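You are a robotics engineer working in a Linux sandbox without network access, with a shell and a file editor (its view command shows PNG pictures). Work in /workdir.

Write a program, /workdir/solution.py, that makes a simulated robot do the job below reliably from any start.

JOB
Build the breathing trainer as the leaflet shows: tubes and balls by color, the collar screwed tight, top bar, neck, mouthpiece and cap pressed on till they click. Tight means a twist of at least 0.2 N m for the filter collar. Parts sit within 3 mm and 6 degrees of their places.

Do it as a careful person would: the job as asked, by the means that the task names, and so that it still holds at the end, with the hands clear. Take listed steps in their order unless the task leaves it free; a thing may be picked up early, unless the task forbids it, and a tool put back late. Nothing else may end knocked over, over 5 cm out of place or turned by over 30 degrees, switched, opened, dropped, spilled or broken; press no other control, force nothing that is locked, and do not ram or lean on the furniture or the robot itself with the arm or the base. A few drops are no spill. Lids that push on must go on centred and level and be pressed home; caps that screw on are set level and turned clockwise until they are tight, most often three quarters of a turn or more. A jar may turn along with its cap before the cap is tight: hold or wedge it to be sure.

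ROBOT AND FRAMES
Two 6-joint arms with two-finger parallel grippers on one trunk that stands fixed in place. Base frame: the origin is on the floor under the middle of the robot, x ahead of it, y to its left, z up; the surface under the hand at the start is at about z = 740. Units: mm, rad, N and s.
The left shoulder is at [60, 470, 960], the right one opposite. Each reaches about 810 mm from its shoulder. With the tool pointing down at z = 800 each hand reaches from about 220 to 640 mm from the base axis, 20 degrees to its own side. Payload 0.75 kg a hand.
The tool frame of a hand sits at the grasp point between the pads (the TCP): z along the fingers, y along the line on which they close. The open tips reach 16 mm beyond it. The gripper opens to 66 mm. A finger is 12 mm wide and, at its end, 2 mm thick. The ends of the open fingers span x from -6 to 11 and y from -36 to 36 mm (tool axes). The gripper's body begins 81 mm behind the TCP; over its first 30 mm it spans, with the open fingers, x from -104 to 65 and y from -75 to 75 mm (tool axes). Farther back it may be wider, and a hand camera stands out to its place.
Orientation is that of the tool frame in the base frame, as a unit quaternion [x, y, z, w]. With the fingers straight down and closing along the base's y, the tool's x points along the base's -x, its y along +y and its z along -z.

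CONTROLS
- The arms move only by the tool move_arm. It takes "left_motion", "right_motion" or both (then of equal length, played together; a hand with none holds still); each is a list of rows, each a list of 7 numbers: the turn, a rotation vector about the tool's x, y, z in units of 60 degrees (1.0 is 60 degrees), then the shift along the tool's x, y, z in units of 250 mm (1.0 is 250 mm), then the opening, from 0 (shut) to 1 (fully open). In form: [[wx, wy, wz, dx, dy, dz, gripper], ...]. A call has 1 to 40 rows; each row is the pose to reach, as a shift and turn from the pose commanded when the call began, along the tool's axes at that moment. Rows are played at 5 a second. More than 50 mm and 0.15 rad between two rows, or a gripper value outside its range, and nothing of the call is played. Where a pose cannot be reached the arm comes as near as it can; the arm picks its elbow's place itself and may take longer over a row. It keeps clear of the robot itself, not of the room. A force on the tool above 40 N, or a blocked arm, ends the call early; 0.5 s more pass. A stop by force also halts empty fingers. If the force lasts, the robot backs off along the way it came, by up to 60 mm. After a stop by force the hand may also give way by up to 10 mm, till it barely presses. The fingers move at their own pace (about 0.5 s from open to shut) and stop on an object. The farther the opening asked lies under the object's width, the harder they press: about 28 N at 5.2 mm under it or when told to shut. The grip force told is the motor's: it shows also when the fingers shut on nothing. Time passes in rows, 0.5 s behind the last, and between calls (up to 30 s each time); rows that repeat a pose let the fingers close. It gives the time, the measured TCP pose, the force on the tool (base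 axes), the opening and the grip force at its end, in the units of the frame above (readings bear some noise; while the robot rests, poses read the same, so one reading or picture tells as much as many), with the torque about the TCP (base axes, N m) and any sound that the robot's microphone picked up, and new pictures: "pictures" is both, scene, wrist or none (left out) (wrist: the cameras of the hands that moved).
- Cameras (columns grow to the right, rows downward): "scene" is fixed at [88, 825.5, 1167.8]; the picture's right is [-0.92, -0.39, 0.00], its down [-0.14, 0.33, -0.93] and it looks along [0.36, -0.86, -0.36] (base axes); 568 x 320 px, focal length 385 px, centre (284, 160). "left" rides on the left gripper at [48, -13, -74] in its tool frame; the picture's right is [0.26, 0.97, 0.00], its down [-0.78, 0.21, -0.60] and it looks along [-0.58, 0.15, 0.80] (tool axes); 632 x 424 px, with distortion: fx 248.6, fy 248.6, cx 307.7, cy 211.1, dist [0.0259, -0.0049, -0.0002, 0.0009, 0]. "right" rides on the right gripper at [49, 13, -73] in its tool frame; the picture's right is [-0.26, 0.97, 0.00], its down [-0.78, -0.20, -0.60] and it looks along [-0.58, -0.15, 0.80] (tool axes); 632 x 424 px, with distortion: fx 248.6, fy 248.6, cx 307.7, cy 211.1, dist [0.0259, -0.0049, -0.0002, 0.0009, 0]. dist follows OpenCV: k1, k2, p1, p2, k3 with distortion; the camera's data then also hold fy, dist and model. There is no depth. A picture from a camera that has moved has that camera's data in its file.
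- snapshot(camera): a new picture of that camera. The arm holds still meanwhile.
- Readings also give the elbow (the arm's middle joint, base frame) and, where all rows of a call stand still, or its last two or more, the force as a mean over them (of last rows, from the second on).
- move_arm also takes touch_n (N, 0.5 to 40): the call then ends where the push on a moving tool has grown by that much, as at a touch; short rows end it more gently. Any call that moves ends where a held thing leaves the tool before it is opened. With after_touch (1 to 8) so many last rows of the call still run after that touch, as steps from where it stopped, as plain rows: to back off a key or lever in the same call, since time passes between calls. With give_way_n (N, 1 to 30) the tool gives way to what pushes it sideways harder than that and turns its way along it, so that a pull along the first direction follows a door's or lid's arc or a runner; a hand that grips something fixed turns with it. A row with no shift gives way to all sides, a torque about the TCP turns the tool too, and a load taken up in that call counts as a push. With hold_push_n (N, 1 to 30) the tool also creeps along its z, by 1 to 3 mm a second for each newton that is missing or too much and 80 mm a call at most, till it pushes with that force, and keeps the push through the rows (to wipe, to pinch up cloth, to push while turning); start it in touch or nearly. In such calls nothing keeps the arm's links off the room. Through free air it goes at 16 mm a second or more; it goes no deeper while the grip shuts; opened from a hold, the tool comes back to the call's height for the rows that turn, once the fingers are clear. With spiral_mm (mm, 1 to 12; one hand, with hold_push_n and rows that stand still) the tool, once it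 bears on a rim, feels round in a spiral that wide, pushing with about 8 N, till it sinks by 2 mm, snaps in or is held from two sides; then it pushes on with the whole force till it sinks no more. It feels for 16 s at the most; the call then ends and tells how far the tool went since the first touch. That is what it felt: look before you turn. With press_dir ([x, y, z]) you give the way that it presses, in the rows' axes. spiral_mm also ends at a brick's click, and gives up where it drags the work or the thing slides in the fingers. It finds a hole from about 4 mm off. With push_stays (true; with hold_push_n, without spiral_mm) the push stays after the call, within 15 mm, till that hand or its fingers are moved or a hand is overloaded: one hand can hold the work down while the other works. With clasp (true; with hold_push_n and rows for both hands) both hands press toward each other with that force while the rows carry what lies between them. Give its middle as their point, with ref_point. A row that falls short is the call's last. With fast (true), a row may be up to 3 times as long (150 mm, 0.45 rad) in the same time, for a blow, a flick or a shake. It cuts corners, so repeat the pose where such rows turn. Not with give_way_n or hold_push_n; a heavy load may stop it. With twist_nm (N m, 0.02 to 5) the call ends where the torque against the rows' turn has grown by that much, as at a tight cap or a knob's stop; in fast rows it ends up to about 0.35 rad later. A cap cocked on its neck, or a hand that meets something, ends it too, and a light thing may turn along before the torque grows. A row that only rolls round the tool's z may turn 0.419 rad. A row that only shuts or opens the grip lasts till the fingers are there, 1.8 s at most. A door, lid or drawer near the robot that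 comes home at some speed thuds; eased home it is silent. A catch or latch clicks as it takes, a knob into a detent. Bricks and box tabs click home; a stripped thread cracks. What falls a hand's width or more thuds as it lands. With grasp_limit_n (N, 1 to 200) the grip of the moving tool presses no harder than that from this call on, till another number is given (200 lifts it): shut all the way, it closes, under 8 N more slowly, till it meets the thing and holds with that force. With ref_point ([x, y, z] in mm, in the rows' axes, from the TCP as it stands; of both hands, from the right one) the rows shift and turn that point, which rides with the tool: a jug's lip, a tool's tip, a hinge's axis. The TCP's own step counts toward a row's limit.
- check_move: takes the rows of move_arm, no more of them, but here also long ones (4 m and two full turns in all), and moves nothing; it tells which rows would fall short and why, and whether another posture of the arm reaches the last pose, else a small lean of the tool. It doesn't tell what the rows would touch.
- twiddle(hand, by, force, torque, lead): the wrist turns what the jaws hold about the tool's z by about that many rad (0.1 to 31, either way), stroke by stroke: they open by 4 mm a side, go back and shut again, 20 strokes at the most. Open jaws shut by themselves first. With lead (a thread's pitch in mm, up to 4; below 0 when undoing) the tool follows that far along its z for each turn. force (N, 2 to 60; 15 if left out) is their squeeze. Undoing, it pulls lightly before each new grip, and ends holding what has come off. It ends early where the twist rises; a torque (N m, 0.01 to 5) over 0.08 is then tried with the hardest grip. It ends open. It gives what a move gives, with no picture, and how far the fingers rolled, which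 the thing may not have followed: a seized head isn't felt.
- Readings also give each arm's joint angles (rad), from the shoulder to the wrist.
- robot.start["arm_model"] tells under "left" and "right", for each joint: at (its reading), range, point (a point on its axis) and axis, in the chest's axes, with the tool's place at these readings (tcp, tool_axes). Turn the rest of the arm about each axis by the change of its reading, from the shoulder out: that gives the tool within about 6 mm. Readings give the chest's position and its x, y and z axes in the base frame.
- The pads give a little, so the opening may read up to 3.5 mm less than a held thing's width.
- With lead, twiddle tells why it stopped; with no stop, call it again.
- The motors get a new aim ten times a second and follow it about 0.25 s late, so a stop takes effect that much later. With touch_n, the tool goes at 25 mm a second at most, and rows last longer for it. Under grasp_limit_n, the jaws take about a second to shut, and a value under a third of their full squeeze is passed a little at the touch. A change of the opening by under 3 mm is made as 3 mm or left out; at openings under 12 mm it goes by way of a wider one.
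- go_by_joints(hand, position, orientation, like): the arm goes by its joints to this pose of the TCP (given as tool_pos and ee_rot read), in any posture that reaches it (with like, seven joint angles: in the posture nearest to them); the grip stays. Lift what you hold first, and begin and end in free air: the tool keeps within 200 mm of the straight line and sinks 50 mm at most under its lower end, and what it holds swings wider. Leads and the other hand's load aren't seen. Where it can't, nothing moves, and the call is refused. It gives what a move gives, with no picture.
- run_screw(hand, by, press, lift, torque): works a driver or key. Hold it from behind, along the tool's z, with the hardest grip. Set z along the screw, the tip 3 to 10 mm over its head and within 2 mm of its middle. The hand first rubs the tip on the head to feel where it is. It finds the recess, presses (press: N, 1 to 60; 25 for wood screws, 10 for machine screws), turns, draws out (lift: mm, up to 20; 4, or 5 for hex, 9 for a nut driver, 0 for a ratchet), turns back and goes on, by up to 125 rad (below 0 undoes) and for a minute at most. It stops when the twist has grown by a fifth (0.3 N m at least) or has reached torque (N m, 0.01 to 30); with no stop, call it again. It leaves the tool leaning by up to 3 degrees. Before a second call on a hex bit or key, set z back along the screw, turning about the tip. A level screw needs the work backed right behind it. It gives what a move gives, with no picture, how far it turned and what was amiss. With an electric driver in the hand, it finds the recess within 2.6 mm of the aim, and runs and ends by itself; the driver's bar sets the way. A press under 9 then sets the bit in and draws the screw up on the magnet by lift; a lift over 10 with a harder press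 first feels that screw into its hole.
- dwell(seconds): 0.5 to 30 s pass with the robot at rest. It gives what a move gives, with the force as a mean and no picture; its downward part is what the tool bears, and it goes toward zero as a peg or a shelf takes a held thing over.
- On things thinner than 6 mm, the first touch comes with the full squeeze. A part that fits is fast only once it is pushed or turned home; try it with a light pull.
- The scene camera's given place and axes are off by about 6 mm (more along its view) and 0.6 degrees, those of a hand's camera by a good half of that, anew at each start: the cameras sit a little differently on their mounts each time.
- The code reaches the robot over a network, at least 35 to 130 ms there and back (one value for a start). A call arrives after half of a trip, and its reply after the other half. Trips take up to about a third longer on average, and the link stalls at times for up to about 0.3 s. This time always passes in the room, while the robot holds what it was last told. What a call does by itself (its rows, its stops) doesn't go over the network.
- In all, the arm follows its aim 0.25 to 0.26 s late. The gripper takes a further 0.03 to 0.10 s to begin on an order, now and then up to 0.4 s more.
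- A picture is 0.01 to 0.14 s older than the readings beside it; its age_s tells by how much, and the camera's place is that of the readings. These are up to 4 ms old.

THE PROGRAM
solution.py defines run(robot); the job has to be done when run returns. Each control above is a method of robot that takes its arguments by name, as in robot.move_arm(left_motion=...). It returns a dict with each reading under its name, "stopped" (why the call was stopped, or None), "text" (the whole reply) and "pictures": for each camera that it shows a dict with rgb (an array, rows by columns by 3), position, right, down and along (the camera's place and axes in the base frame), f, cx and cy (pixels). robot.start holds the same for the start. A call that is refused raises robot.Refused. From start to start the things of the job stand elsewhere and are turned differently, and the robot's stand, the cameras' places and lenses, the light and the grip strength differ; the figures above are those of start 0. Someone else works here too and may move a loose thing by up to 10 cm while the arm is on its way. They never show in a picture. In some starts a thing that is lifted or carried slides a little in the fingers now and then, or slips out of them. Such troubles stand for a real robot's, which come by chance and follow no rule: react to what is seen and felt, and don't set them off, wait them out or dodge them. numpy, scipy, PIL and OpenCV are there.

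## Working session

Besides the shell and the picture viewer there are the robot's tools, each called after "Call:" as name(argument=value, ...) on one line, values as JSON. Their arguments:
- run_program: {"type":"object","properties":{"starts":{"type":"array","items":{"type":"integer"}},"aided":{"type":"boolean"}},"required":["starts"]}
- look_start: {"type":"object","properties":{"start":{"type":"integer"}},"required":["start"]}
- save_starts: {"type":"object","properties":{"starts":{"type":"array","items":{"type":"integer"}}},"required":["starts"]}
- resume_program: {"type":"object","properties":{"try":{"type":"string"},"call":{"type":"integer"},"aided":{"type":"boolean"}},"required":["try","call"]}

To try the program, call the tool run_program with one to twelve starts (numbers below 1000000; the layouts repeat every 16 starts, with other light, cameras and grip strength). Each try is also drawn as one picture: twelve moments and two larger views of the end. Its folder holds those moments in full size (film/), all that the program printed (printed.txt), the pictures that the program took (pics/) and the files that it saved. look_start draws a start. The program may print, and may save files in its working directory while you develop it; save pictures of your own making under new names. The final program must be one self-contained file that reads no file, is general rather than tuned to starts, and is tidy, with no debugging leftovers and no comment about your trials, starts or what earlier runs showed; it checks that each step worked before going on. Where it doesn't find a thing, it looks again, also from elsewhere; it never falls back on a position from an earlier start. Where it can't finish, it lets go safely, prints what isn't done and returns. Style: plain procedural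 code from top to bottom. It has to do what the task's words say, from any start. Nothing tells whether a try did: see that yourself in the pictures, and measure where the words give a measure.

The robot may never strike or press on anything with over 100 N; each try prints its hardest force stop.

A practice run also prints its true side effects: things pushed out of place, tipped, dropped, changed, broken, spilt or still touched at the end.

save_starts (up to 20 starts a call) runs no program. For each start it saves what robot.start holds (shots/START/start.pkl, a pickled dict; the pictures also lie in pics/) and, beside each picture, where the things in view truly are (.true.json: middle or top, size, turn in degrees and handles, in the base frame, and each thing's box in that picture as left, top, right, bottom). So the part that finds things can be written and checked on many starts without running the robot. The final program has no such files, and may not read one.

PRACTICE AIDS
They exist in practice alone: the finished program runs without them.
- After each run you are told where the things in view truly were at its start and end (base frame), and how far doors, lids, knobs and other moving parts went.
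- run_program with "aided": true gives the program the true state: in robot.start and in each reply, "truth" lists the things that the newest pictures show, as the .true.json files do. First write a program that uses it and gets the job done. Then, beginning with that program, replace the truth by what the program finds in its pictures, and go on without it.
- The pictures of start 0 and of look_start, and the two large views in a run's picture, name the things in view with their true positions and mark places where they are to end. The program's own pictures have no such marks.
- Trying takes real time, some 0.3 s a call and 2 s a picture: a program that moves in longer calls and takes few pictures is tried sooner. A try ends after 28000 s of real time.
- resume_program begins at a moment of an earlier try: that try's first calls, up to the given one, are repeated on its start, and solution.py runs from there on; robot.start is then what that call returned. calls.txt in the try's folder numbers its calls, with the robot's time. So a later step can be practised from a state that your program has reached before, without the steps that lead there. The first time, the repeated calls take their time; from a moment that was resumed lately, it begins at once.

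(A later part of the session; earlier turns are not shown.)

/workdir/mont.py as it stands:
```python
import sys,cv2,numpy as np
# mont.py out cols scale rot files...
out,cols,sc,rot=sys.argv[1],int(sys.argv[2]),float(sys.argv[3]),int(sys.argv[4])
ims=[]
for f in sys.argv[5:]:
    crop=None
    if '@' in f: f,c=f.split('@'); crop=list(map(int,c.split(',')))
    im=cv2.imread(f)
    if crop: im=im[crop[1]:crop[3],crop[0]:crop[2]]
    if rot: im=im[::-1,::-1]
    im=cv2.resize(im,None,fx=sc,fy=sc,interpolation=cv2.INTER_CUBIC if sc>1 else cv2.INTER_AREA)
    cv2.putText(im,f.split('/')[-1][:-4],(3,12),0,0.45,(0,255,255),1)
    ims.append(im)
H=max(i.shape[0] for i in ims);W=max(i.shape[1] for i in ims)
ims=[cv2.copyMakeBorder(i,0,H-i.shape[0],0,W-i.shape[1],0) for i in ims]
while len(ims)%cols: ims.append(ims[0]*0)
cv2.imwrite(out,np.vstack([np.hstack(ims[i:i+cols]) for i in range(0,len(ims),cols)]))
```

View /tmp/m_1030.png

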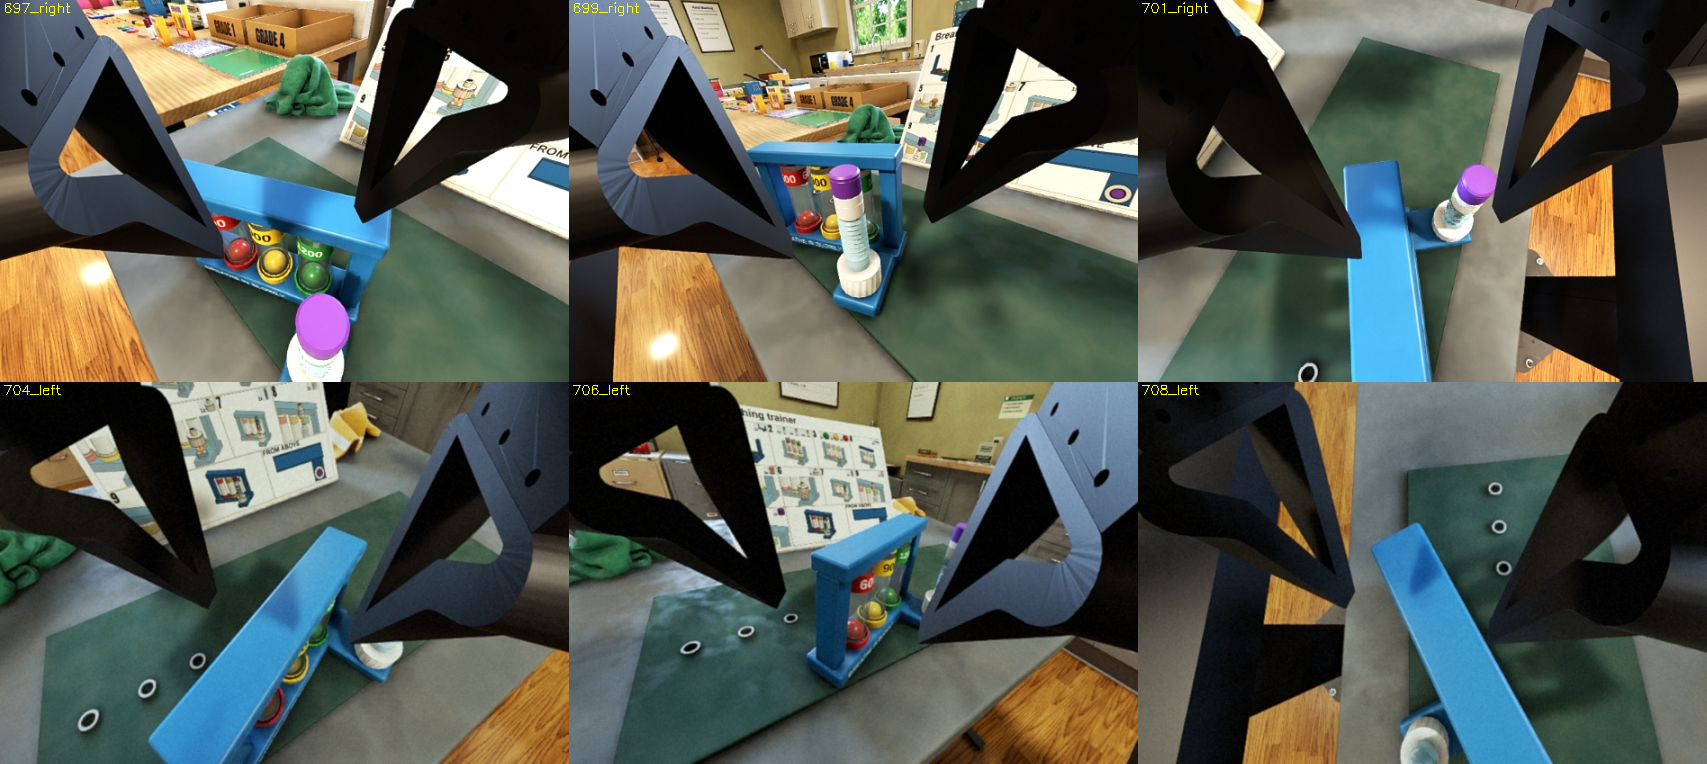

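View /tmp/m_1038.png

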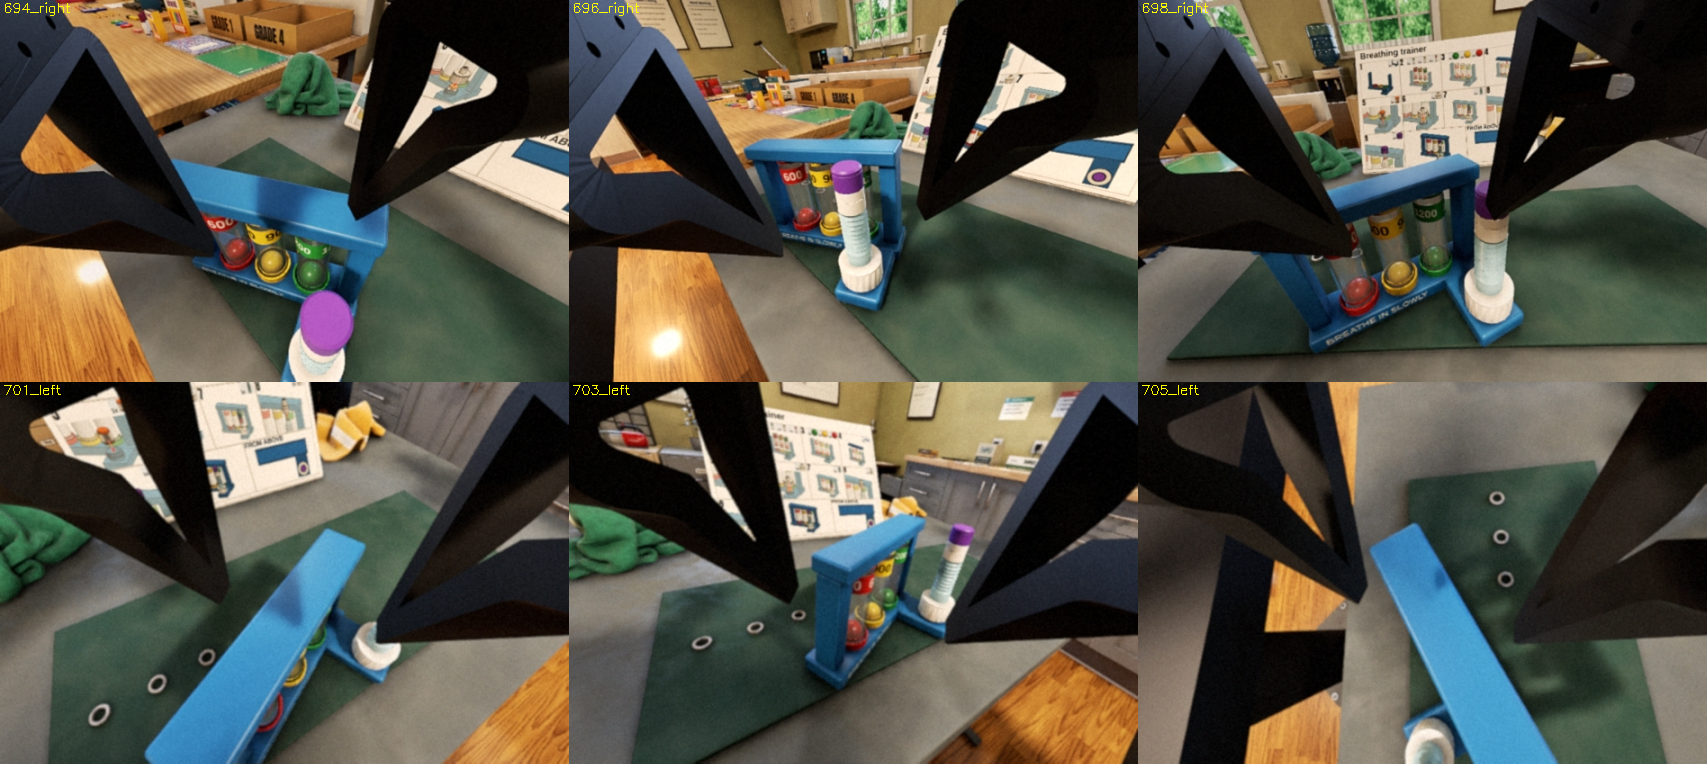

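View /tmp/m_1033.png

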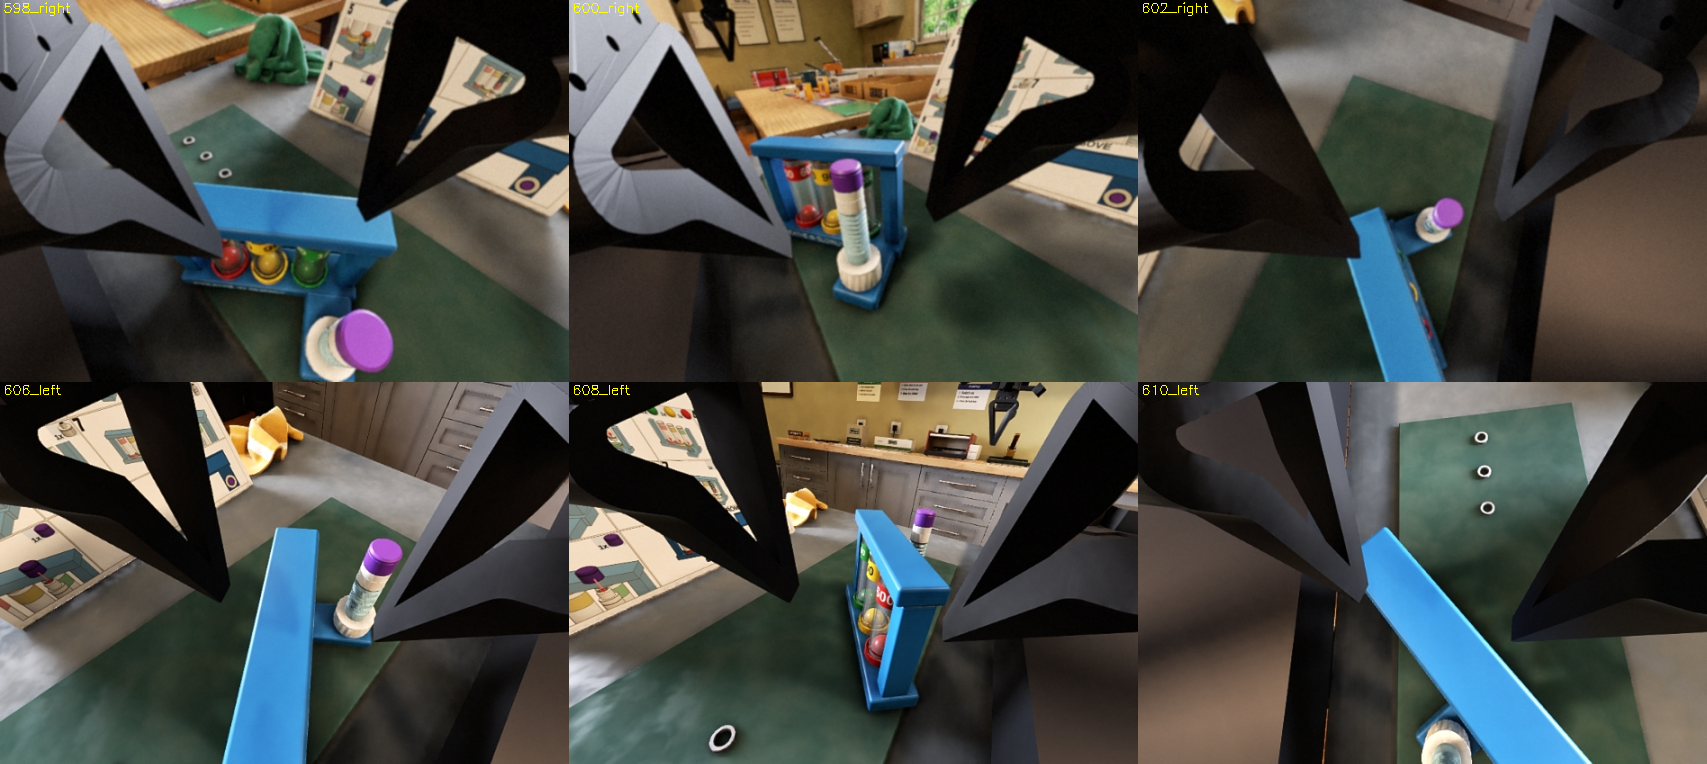

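View /tmp/m_1027.png

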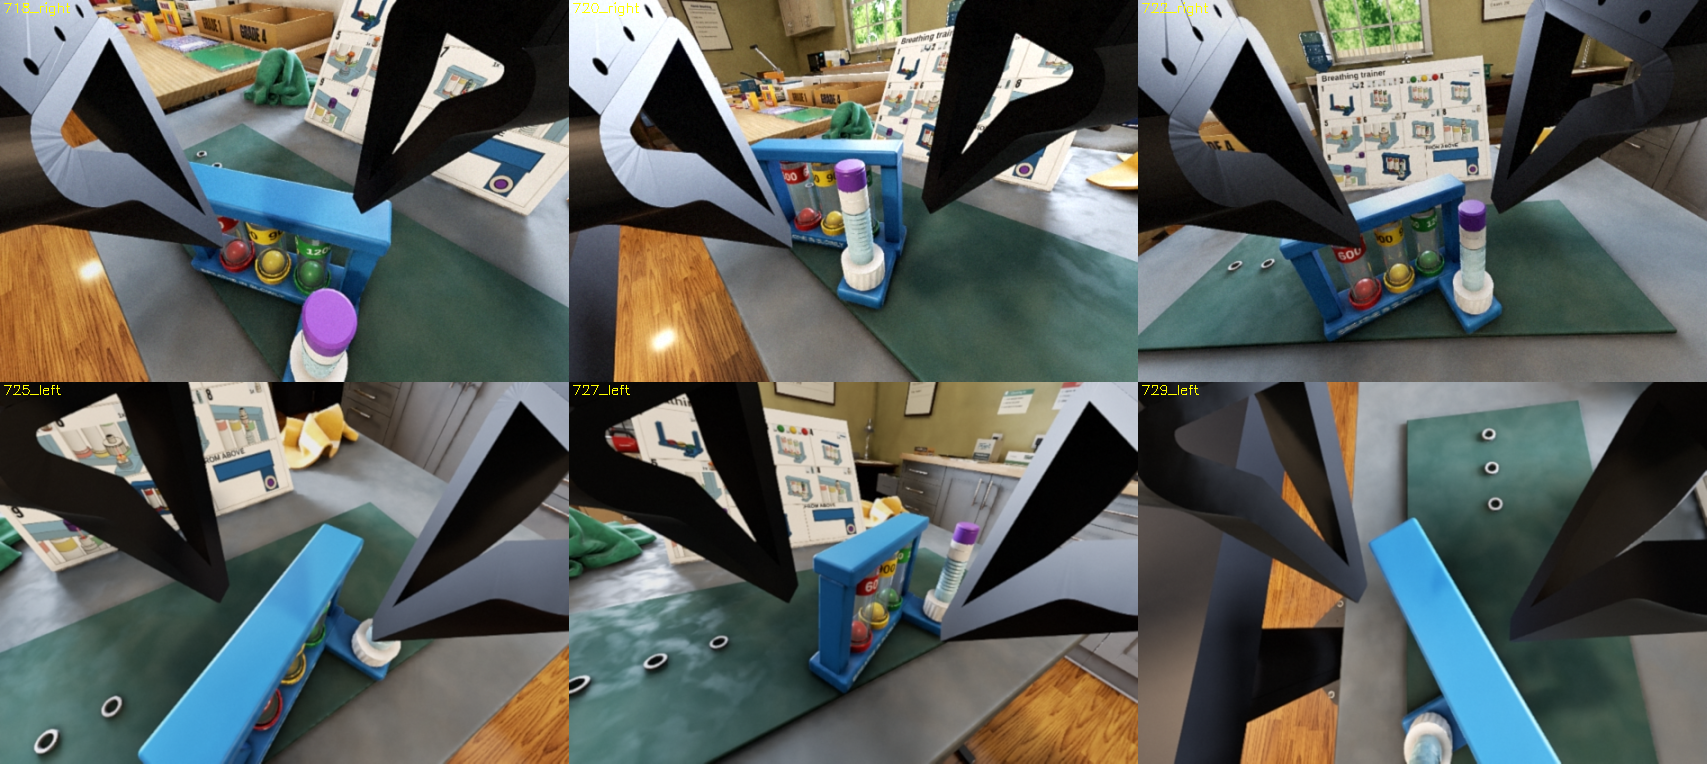

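Call:
run_program(starts=[1026,1028,1031,1034,1035,1037], aided=false)

```text
start 1026: the program ran to its end; ended at 1246 s after 604 calls; force stops 0; side effects: none; picture: runs/026_start1026/film.png
truly, at the start (base frame, mm): trainer base middle [363.0, -49.0, 808.0], turned -17.0 degrees; red banded tube middle [492.0, 190.0, 798.0], turned 145.0 degrees; red float ball middle [398.0, 146.0, 758.0], turned 155.0 degrees; yellow banded tube middle [472.0, 106.0, 798.0], turned 171.0 degrees; yellow float ball middle [439.0, 363.0, 752.0], turned -103.0 degrees; green banded tube middle [445.0, 245.0, 798.0], turned -90.0 degrees; green float ball middle [365.0, 190.0, 760.0], turned -90.0 degrees; pleated filter middle [355.0, -410.0, 753.0], turned -64.0 degrees; top bar middle [290.0, 185.0, 757.0], turned -90.0 degrees; filter collar middle [494.0, -204.0, 765.0], turned 12.0 degrees; ribbed neck middle [378.0, -327.0, 758.0], turned 55.0 degrees; mouthpiece middle [387.0, -197.0, 758.0], turned -42.0 degrees; dust cap middle [286.0, -239.0, 755.0], turned 22.0 degrees; trainer board middle [370.0, -20.0, 745.0], turned -90.0 degrees
truly, at the end (base frame, mm): trainer base middle [330.0, -16.0, 808.0], turned -9.0 degrees; red banded tube middle [292.0, 26.0, 818.0], turned 155.0 degrees; red float ball middle [291.0, 26.0, 778.0], turned 145.0 degrees; yellow banded tube middle [334.0, 18.0, 818.0], turned 105.0 degrees; yellow float ball middle [334.0, 18.0, 778.0], turned -130.0 degrees; green banded tube middle [379.0, 11.0, 818.0], turned -87.0 degrees; green float ball middle [379.0, 11.0, 778.0], turned -100.0 degrees; top bar middle [335.0, 18.0, 876.0], turned -9.0 degrees; filter collar middle [389.0, -60.0, 789.0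], turned -145.0 degrees; ribbed neck middle [389.0, -60.0, 831.0], turned -95.0 degrees; mouthpiece middle [389.0, -59.0, 873.0], turned 35.0 degrees; dust cap middle [389.0, -59.0, 886.0], turned 26.0 degrees; green school t-shirt middle [678.0, 344.0, 772.0], its own corners (two of the hem, then the upper outer ends) [[599.0, 340.0, 741.0], [671.0, 348.0, 741.0], [727.0, 246.0, 741.0], [623.0, 421.0, 741.0]], the middle of its top edge [762.0, 321.0, 745.0], 20% lying open; spiral notebook middle [695.0, 650.0, 783.0], turned -180.0 degrees; striped face towel middle [766.0, -389.0, 764.0], its own corners [[831.0, -281.0, 743.0], [762.0, -435.0, 742.0], [805.0, -499.0, 743.0], [680.0, -255.0, 746.0]], 28% lying open
The trainer is built.

start 1028: the program ran to its end; ended at 1572 s after 699 calls; force stops 0; side effects: none; picture: runs/026_start1028/film.png
truly, at the start (base frame, mm): trainer base middle [337.0, 24.0, 807.0], turned -21.0 degrees; red banded tube middle [612.0, 203.0, 792.0], turned 159.0 degrees; red float ball middle [441.0, 171.0, 758.0], turned -49.0 degrees; yellow banded tube middle [622.0, 146.0, 755.0], turned 86.0 degrees; yellow float ball middle [428.0, 339.0, 758.0], turned -134.0 degrees; green banded tube middle [619.0, 290.0, 755.0], turned -87.0 degrees; green float ball middle [450.0, 243.0, 758.0], turned 167.0 degrees; pleated filter middle [575.0, -284.0, 751.0], turned -100.0 degrees; top bar middle [340.0, 235.0, 757.0], turned -90.0 degrees; filter collar middle [557.0, -161.0, 763.0], turned -8.0 degrees; ribbed neck middle [541.0, -352.0, 752.0], turned 142.0 degrees; mouthpiece middle [444.0, -124.0, 758.0], turned -62.0 degrees; dust cap middle [387.0, -214.0, 755.0], turned -43.0 degrees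; trainer board middle [420.0, 30.0, 745.0], turned -90.0 degrees
truly, at the end (base frame, mm): trainer base middle [353.0, 17.0, 808.0], turned -41.0 degrees; red banded tube middle [342.0, 72.0, 818.0], turned 145.0 degrees; red float ball middle [342.0, 73.0, 778.0], turned -61.0 degrees; yellow banded tube middle [375.0, 43.0, 818.0], turned 33.0 degrees; yellow float ball middle [375.0, 44.0, 778.0], turned -175.0 degrees; green banded tube middle [408.0, 14.0, 818.0], turned 64.0 degrees; top bar middle [375.0, 43.0, 876.0], turned -41.0 degrees; filter collar middle [380.0, -52.0, 789.0], turned -168.0 degrees; ribbed neck middle [380.0, -52.0, 831.0], turned 88.0 degrees; mouthpiece middle [380.0, -52.0, 873.0], turned -128.0 degrees; dust cap middle [380.0, -52.0, 886.0], turned -24.0 degrees; green school t-shirt middle [728.0, 394.0, 772.0], its own corners (two of the hem, then the upper outer ends) [[649.0, 390.0, 741.0], [721.0, 398.0, 741.0], [777.0, 296.0, 741.0], [673.0, 471.0, 741.0]], the middle of its top edge [812.0, 371.0, 745.0], 20% lying open
The trainer is built.

start 1031: the program ran to its end; ended at 1376 s after 722 calls; force stops 0; side effects: none; picture: runs/026_start1031/film.png
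truly, at the start (base frame, mm): trainer base middle [386.0, 99.0, 807.0], turned -174.0 degrees; red banded tube middle [556.0, 281.0, 798.0], turned -9.0 degrees; red float ball middle [465.0, 235.0, 760.0], turned -90.0 degrees; yellow banded tube middle [663.0, 199.0, 756.0], turned 87.0 degrees; yellow float ball middle [440.0, 385.0, 758.0], turned 3.0 degrees; green banded tube middle [545.0, 345.0, 798.0], turned -90.0 degrees; green float ball middle [465.0, 290.0, 760.0], turned -90.0 degrees; pleated filter middle [630.0, -248.0, 753.0], turned -114.0 degrees; top bar middle [390.0, 285.0, 757.0], turned -90.0 degrees; filter collar middle [495.0, -82.0, 765.0], turned -118.0 degrees; ribbed neck middle [448.0, -288.0, 752.0], turned -133.0 degrees; mouthpiece middle [403.0, -110.0, 758.0], turned -42.0 degrees; dust cap middle [303.0, -122.0, 749.0], turned 39.0 degrees; trainer board middle [470.0, 80.0, 745.0], turned -90.0 degrees
truly, at the end (base frame, mm): trainer base middle [372.0, 48.0, 808.0], turned -64.0 degrees; red banded tube middle [383.0, 102.0, 818.0], turned -37.0 degrees; red float ball middle [382.0, 102.0, 778.0], turned -108.0 degrees; yellow banded tube middle [402.0, 63.0, 818.0], turned -92.0 degrees; yellow float ball middle [402.0, 64.0, 778.0], turned -31.0 degrees; green banded tube middle [422.0, 23.0, 818.0], turned -130.0 degrees; green float ball middle [422.0, 24.0, 778.0], turned -110.0 degrees; top bar middle [402.0, 63.0, 876.0], turned -64.0 degrees; filter collar middle [370.0, -26.0, 789.0], turned 57.0 degrees; ribbed neck middle [370.0, -26.0, 831.0], turned -155.0 degrees; mouthpiece middle [370.0, -26.0, 873.0], turned -20.0 degrees; dust cap middle [369.0, -26.0, 886.0], turned 0.0 degrees; trainer board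 middle [469.0, 81.0, 745.0], turned -90.0 degrees; green school t-shirt middle [778.0, 444.0, 772.0], its own corners (two of the hem, then the upper outer ends) [[699.0, 440.0, 741.0], [771.0, 448.0, 741.0], [827.0, 346.0, 741.0], [723.0, 521.0, 741.0]], the middle of its top edge [862.0, 421.0, 745.0], 20% lying open
The trainer is built.

start 1034: the program ran to its end; ended at 1113 s after 573 calls; force stops 0; side effects: none; picture: runs/026_start1034/film.png
truly, at the start (base frame, mm): trainer base middle [336.0, 1.0, 808.0], turned 105.0 degrees; red banded tube middle [583.0, 212.0, 792.0], turned -127.0 degrees; red float ball middle [451.0, 161.0, 758.0], turned -171.0 degrees; yellow banded tube middle [515.0, 158.0, 798.0], turned 62.0 degrees; yellow float ball middle [398.0, 300.0, 760.0], turned -91.0 degrees; green banded tube middle [488.0, 287.0, 798.0], turned 25.0 degrees; green float ball middle [418.0, 204.0, 758.0], turned -76.0 degrees; pleated filter middle [403.0, -252.0, 759.0], turned -53.0 degrees; top bar middle [309.0, 217.0, 757.0], turned 109.0 degrees; filter collar middle [482.0, -117.0, 765.0], turned 82.0 degrees; ribbed neck middle [411.0, -347.0, 752.0], turned -95.0 degrees; mouthpiece middle [368.0, -144.0, 763.0], turned -91.0 degrees; dust cap middle [290.0, -209.0, 755.0], turned 19.0 degrees; trainer board middle [400.0, 35.0, 745.0], turned -91.0 degrees
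truly, at the end (base frame, mm): trainer base middle [346.0, 11.0, 808.0], turned -31.0 degrees; red banded tube middle [325.0, 63.0, 818.0], turned -147.0 degrees; red float ball middle [325.0, 64.0, 778.0], turned 173.0 degrees; yellow banded tube middle [364.0, 39.0, 818.0], turned 36.0 degrees; yellow float ball middle [364.0, 40.0, 778.0], turned -121.0 degrees; green banded tube middle [401.0, 17.0, 818.0], turned 17.0 degrees; green float ball middle [401.0, 18.0, 778.0], turned -95.0 degrees; top bar middle [363.0, 40.0, 876.0], turned 149.0 degrees; filter collar middle [385.0, -53.0, 789.0], turned -112.0 degrees; ribbed neck middle [385.0, -53.0, 831.0], turned -95.0 degrees; mouthpiece middle [385.0, -52.0, 873.0], turned -75.0 degrees; dust cap middle [385.0, -52.0, 886.0], turned 25.0 degrees; green school t-shirt middle [728.0, 395.0, 772.0], its own corners (two of the hem, then the upper outer ends) [[649.0, 390.0, 741.0], [721.0, 398.0, 741.0], [777.0, 296.0, 741.0], [673.0, 472.0, 741.0]], the middle of its top edge [812.0, 372.0, 745.0], 20% lying open
The trainer is built.

start 1035: the program ran to its end; ended at 1233 s after 597 calls; force stops 0; side effects: none; picture: runs/026_start1035/film.png
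truly, at the start (base frame, mm): trainer base middle [469.0, -48.0, 806.0], turned -5.0 degrees; red banded tube middle [539.0, 198.0, 792.0], turned 152.0 degrees; red float ball middle [365.0, 135.0, 760.0], turned -90.0 degrees; yellow banded tube middle [491.0, 123.0, 798.0], turned -35.0 degrees; yellow float ball middle [379.0, 375.0, 752.0], turned 90.0 degrees; green banded tube middle [457.0, 223.0, 798.0], turned -64.0 degrees; green float ball middle [345.0, 178.0, 758.0], turned 126.0 degrees; pleated filter middle [282.0, -353.0, 751.0], turned 178.0 degrees; top bar middle [290.0, 185.0, 757.0], turned -90.0 degrees; filter collar middle [463.0, -185.0, 765.0], turned -116.0 degrees; ribbed neck middle [360.0, -290.0, 782.0], turned -90.0 degrees; mouthpiece middle [345.0, -163.0, 758.0], turned -74.0 degrees; dust cap middle [277.0, -260.0, 755.0], turned 158.0 degrees; trainer board middle [370.0, -20.0, 745.0], turned -90.0 degrees; trainer leaflet middle [704.0, -26.0, 873.0], turned -90.0 degrees
truly, at the end (base frame, mm): trainer base middle [330.0, -18.0, 808.0], turned -10.0 degrees; red banded tube middle [293.0, 23.0, 818.0], turned -124.0 degrees; red float ball middle [293.0, 22.0, 778.0], turned -99.0 degrees; yellow banded tube middle [336.0, 15.0, 818.0], turned 33.0 degrees; yellow float ball middle [336.0, 15.0, 778.0], turned 4.0 degrees; green banded tube middle [379.0, 8.0, 818.0], turned -51.0 degrees; green float ball middle [379.0, 7.0, 778.0], turned 98.0 degrees; top bar middle [336.0, 15.0, 876.0], turned -11.0 degrees; filter collar middle [389.0, -63.0, 789.0], turned 80.0 degrees; ribbed neck middle [389.0, -63.0, 831.0], turned -51.0 degrees; mouthpiece middle [389.0, -63.0, 873.0], turned 34.0 degrees; dust cap middle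 [389.0, -63.0, 886.0], turned 166.0 degrees; green school t-shirt middle [678.0, 344.0, 772.0], its own corners (two of the hem, then the upper outer ends) [[599.0, 340.0, 741.0], [671.0, 348.0, 741.0], [727.0, 246.0, 741.0], [623.0, 421.0, 741.0]], the middle of its top edge [762.0, 321.0, 745.0], 20% lying open; spiral notebook middle [695.0, 650.0, 783.0], turned -180.0 degrees; striped face towel middle [766.0, -389.0, 764.0], its own corners [[831.0, -281.0, 743.0], [762.0, -435.0, 742.0], [805.0, -499.0, 743.0], [680.0, -255.0, 746.0]], 28% lying open
The trainer is built.

start 1037: the program ran to its end; ended at 1152 s after 582 calls; force stops 0; side effects: none; picture: runs/026_start1037/film.png
truly, at the start (base frame, mm): trainer base middle [381.0, -13.0, 807.0], turned -116.0 degrees; red banded tube middle [545.0, 240.0, 798.0], turned -90.0 degrees; red float ball middle [465.0, 185.0, 760.0], turned -90.0 degrees; yellow banded tube middle [545.0, 185.0, 798.0], turned -90.0 degrees; yellow float ball middle [457.0, 410.0, 752.0], turned -142.0 degrees; green banded tube middle [545.0, 295.0, 798.0], turned -90.0 degrees; green float ball middle [501.0, 243.0, 758.0], turned -25.0 degrees; pleated filter middle [481.0, -314.0, 753.0], turned -25.0 degrees; top bar middle [363.0, 243.0, 757.0], turned -122.0 degrees; filter collar middle [592.0, -148.0, 765.0], turned -52.0 degrees; ribbed neck middle [470.0, -253.0, 758.0], turned -72.0 degrees; mouthpiece middle [440.0, -150.0, 763.0], turned -90.0 degrees; dust cap middle [385.0, -205.0, 755.0], turned -90.0 degrees; trainer board middle [470.0, 30.0, 745.0], turned -90.0 degrees
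truly, at the end (base frame, mm): trainer base middle [373.0, 36.0, 808.0], turned -62.0 degrees; top bar middle [403.0, 52.0, 876.0], turned -62.0 degrees; filter collar middle [374.0, -39.0, 789.0], turned -36.0 degrees; ribbed neck middle [374.0, -39.0, 831.0], turned -111.0 degrees; mouthpiece middle [374.0, -38.0, 873.0], turned -66.0 degrees; dust cap middle [373.0, -38.0, 886.0], turned -169.0 degrees; green school t-shirt middle [778.0, 394.0, 772.0], its own corners (two of the hem, then the upper outer ends) [[699.0, 390.0, 741.0], [771.0, 398.0, 741.0], [827.0, 296.0, 741.0], [723.0, 471.0, 741.0]], the middle of its top edge [862.0, 371.0, 745.0], 20% lying open
The trainer is built.
```

```bash
cd /workdir; for s in 1037 1028; do f=$(ls runs/026_start$s/pics/*.png | grep -v scene | tail -6); python mont.py /tmp/m_$s.png 3 0.9 1 $f; done; for d in runs/025_* runs/026_*; do echo "$d: $(cat $d/printed.txt | tr '\n' '|')"; done; head -3 runs/026_start1037/calls.txt; ls runs/026_start1037
```

```text
runs/025_start1024: The trainer is built.|
runs/025_start1025: The trainer is built.|
runs/025_start1027: The trainer is built.|
runs/025_start1029: Trying again, since the top bar does not go home|The trainer is built.|
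runs/025_start1030: The trainer is built.|
runs/025_start1032: The trainer is built.|
runs/025_start1033: The trainer is built.|
runs/025_start1036: The trainer is built.|
runs/025_start1038: The trainer is built.|
runs/025_start1039: The trainer is built.|
runs/026_start1026: The trainer is built.|
runs/026_start1028: The trainer is built.|
runs/026_start1031: The trainer is built.|
runs/026_start1034: The trainer is built.|
runs/026_start1035: The trainer is built.|
runs/026_start1037: The trainer is built.|
1 3.4 s move_arm
2 7.5 s move_arm
3 8.3 s move_arm
calls.txt
film
film.png
pics
printed.txt
solution.py
```

View /tmp/m_1037.png

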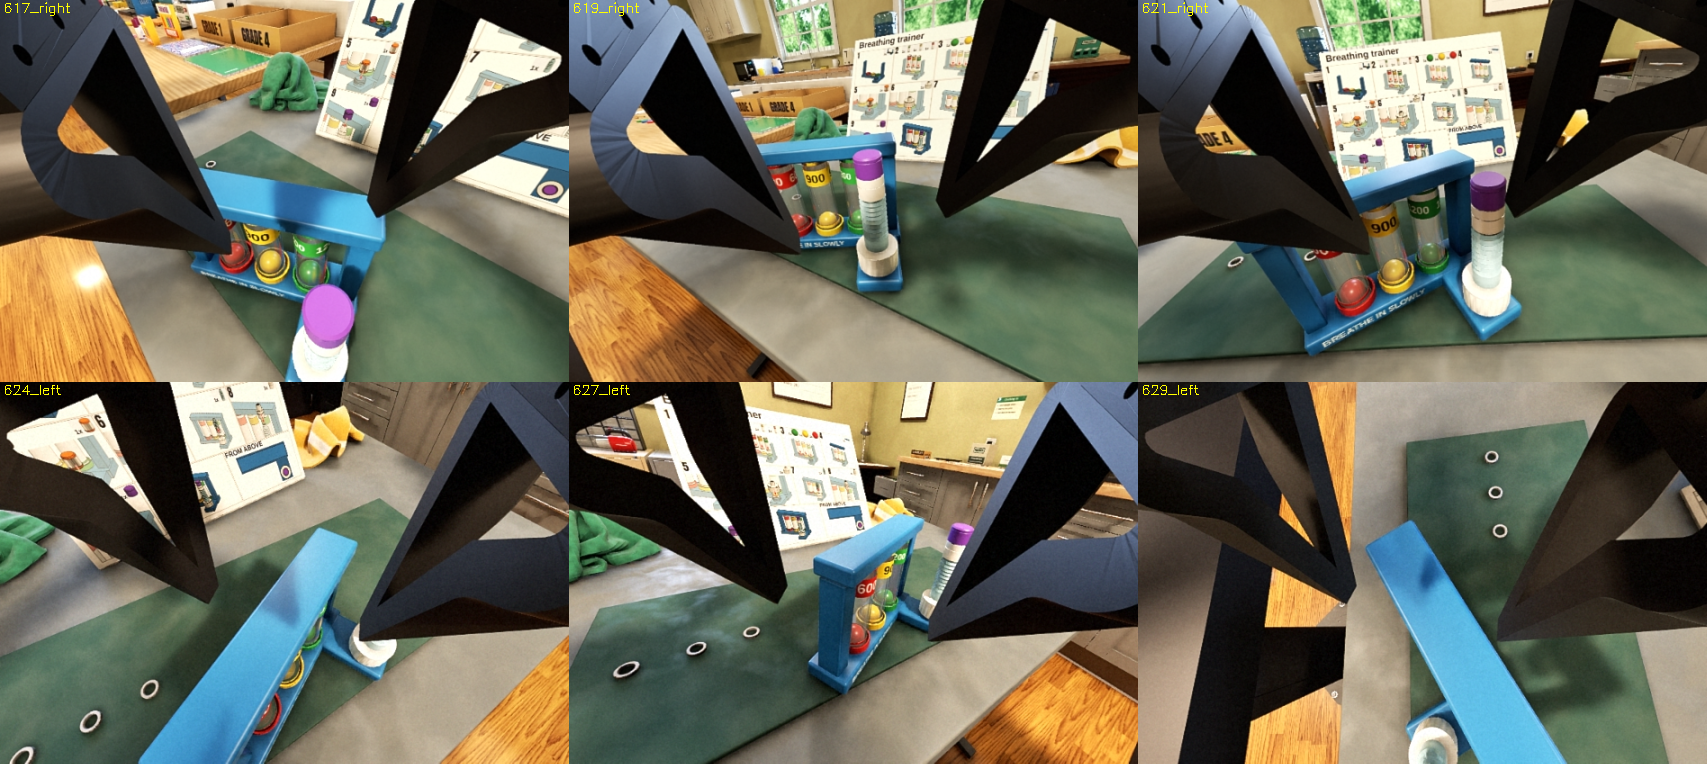

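View /tmp/m_1028.png

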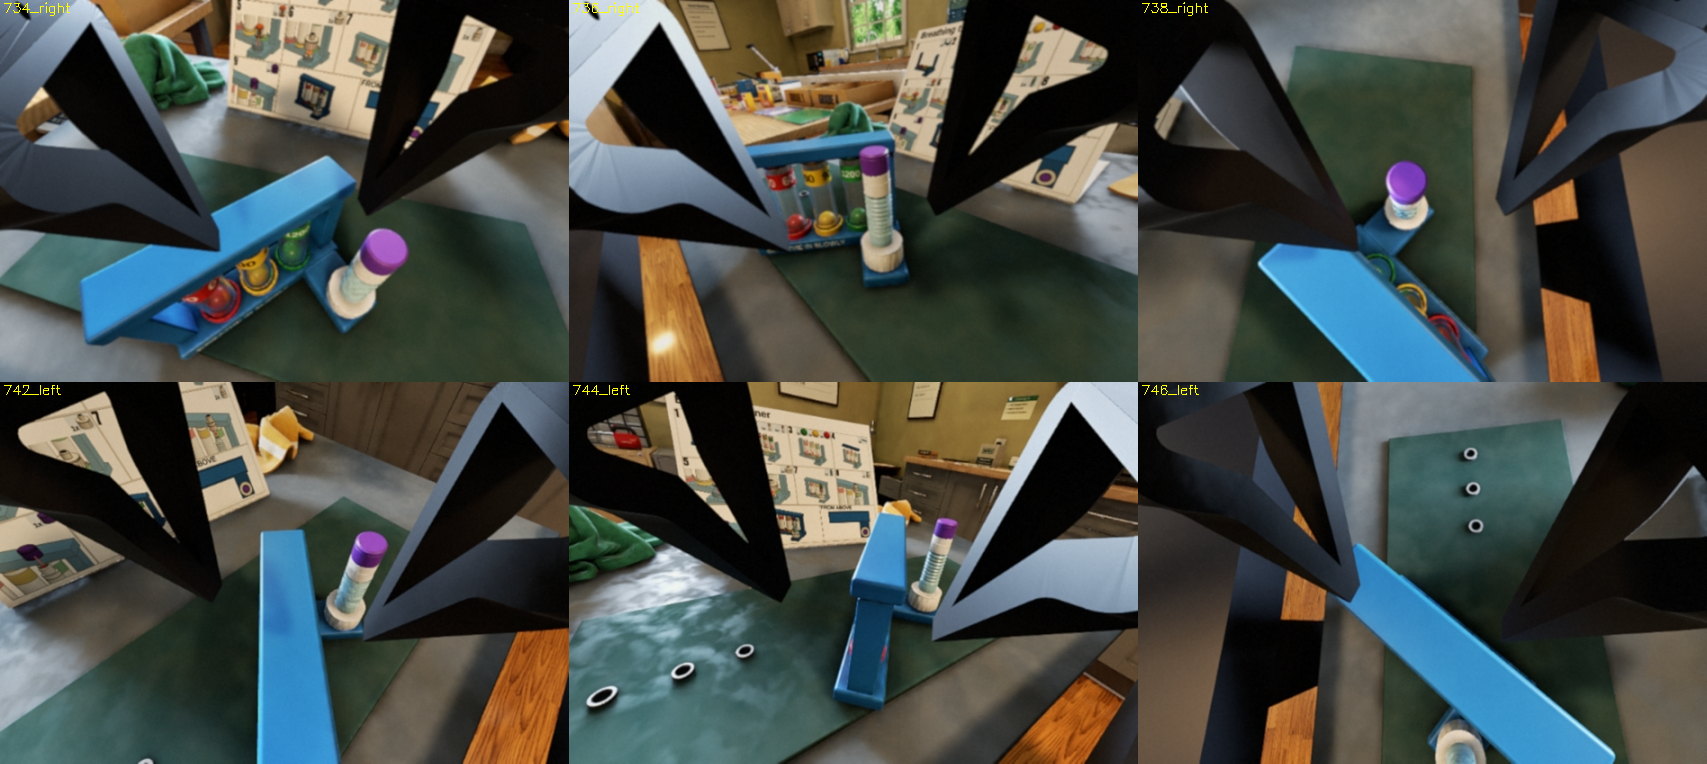

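```bash
cd /workdir; md5sum solution.py runs/026_start1037/solution.py runs/025_start1030/solution.py; grep -nE "open\(|imread|imwrite|pickle|np\.(load|save)|truth|debug|DEV|TODO" solution.py; echo ---; grep -nE "^(import|from) " solution.py; echo ---; grep -n "print(" solution.py; echo ---; grep -niE "#.*(trial|earlier run|start [0-9]|layout)" solution.py; python -m pyflakes solution.py 2>&1 | head; sed -n 1,25p solution.py
```

```text
d37c42c0a833b4c2b44d2b55418521f3  solution.py
d37c42c0a833b4c2b44d2b55418521f3  runs/026_start1037/solution.py
d37c42c0a833b4c2b44d2b55418521f3  runs/025_start1030/solution.py
---
8:import cv2
9:import numpy as np
10:from scipy.spatial.transform import Rotation
---
814:def footprint(name, T):
826:    inside = inside_mat(footprint(name, T))
836:    feet = footprint(name, T)
1355:    if inside_mat(footprint('base', T)).min() < 3 or room < 8:
1817:                print('The %s is seen neither in its place nor elsewhere' % name)
2066:            print('Trying again, since', trouble)
2078:        print('The hands are not parked, since', trouble)
2080:    print('Not in place: ' + ', '.join(left) if left else 'The trainer is built.')
---
python3.13: No module named pyflakes
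"""Builds the breathing trainer.

The hand cameras find the parts by fitting models of them to the pictures, and views of the base
calibrate the arms. The base is set where both hands reach it; then each part is picked up, turned
upright by way of the mat where it has to be, put in its place and checked there.
Lengths are in mm, angles in rad, poses are 4 x 4 matrices in the robot's base frame.
"""
import cv2
import numpy as np
from scipy.spatial.transform import Rotation

DEG = np.pi / 180
UP = np.array([0., 0., 1.])
TABLE_Z, MAT_Z = 740., 746.

link = {}       # the robot, its last reply and the number of clicks heard
arms = {}       # for each hand: readings, command, calibration and what it holds
poses = {}      # where each thing that is not held was last seen
astray = {}     # for each thing that is lost, a point near which it was
seated = []     # the parts that are in their places on the base
sightings = []  # views of the base, for the calibration
tried = []      # the holds that have been tried: thing, hand and way to hold


class Trouble(Exception):
```

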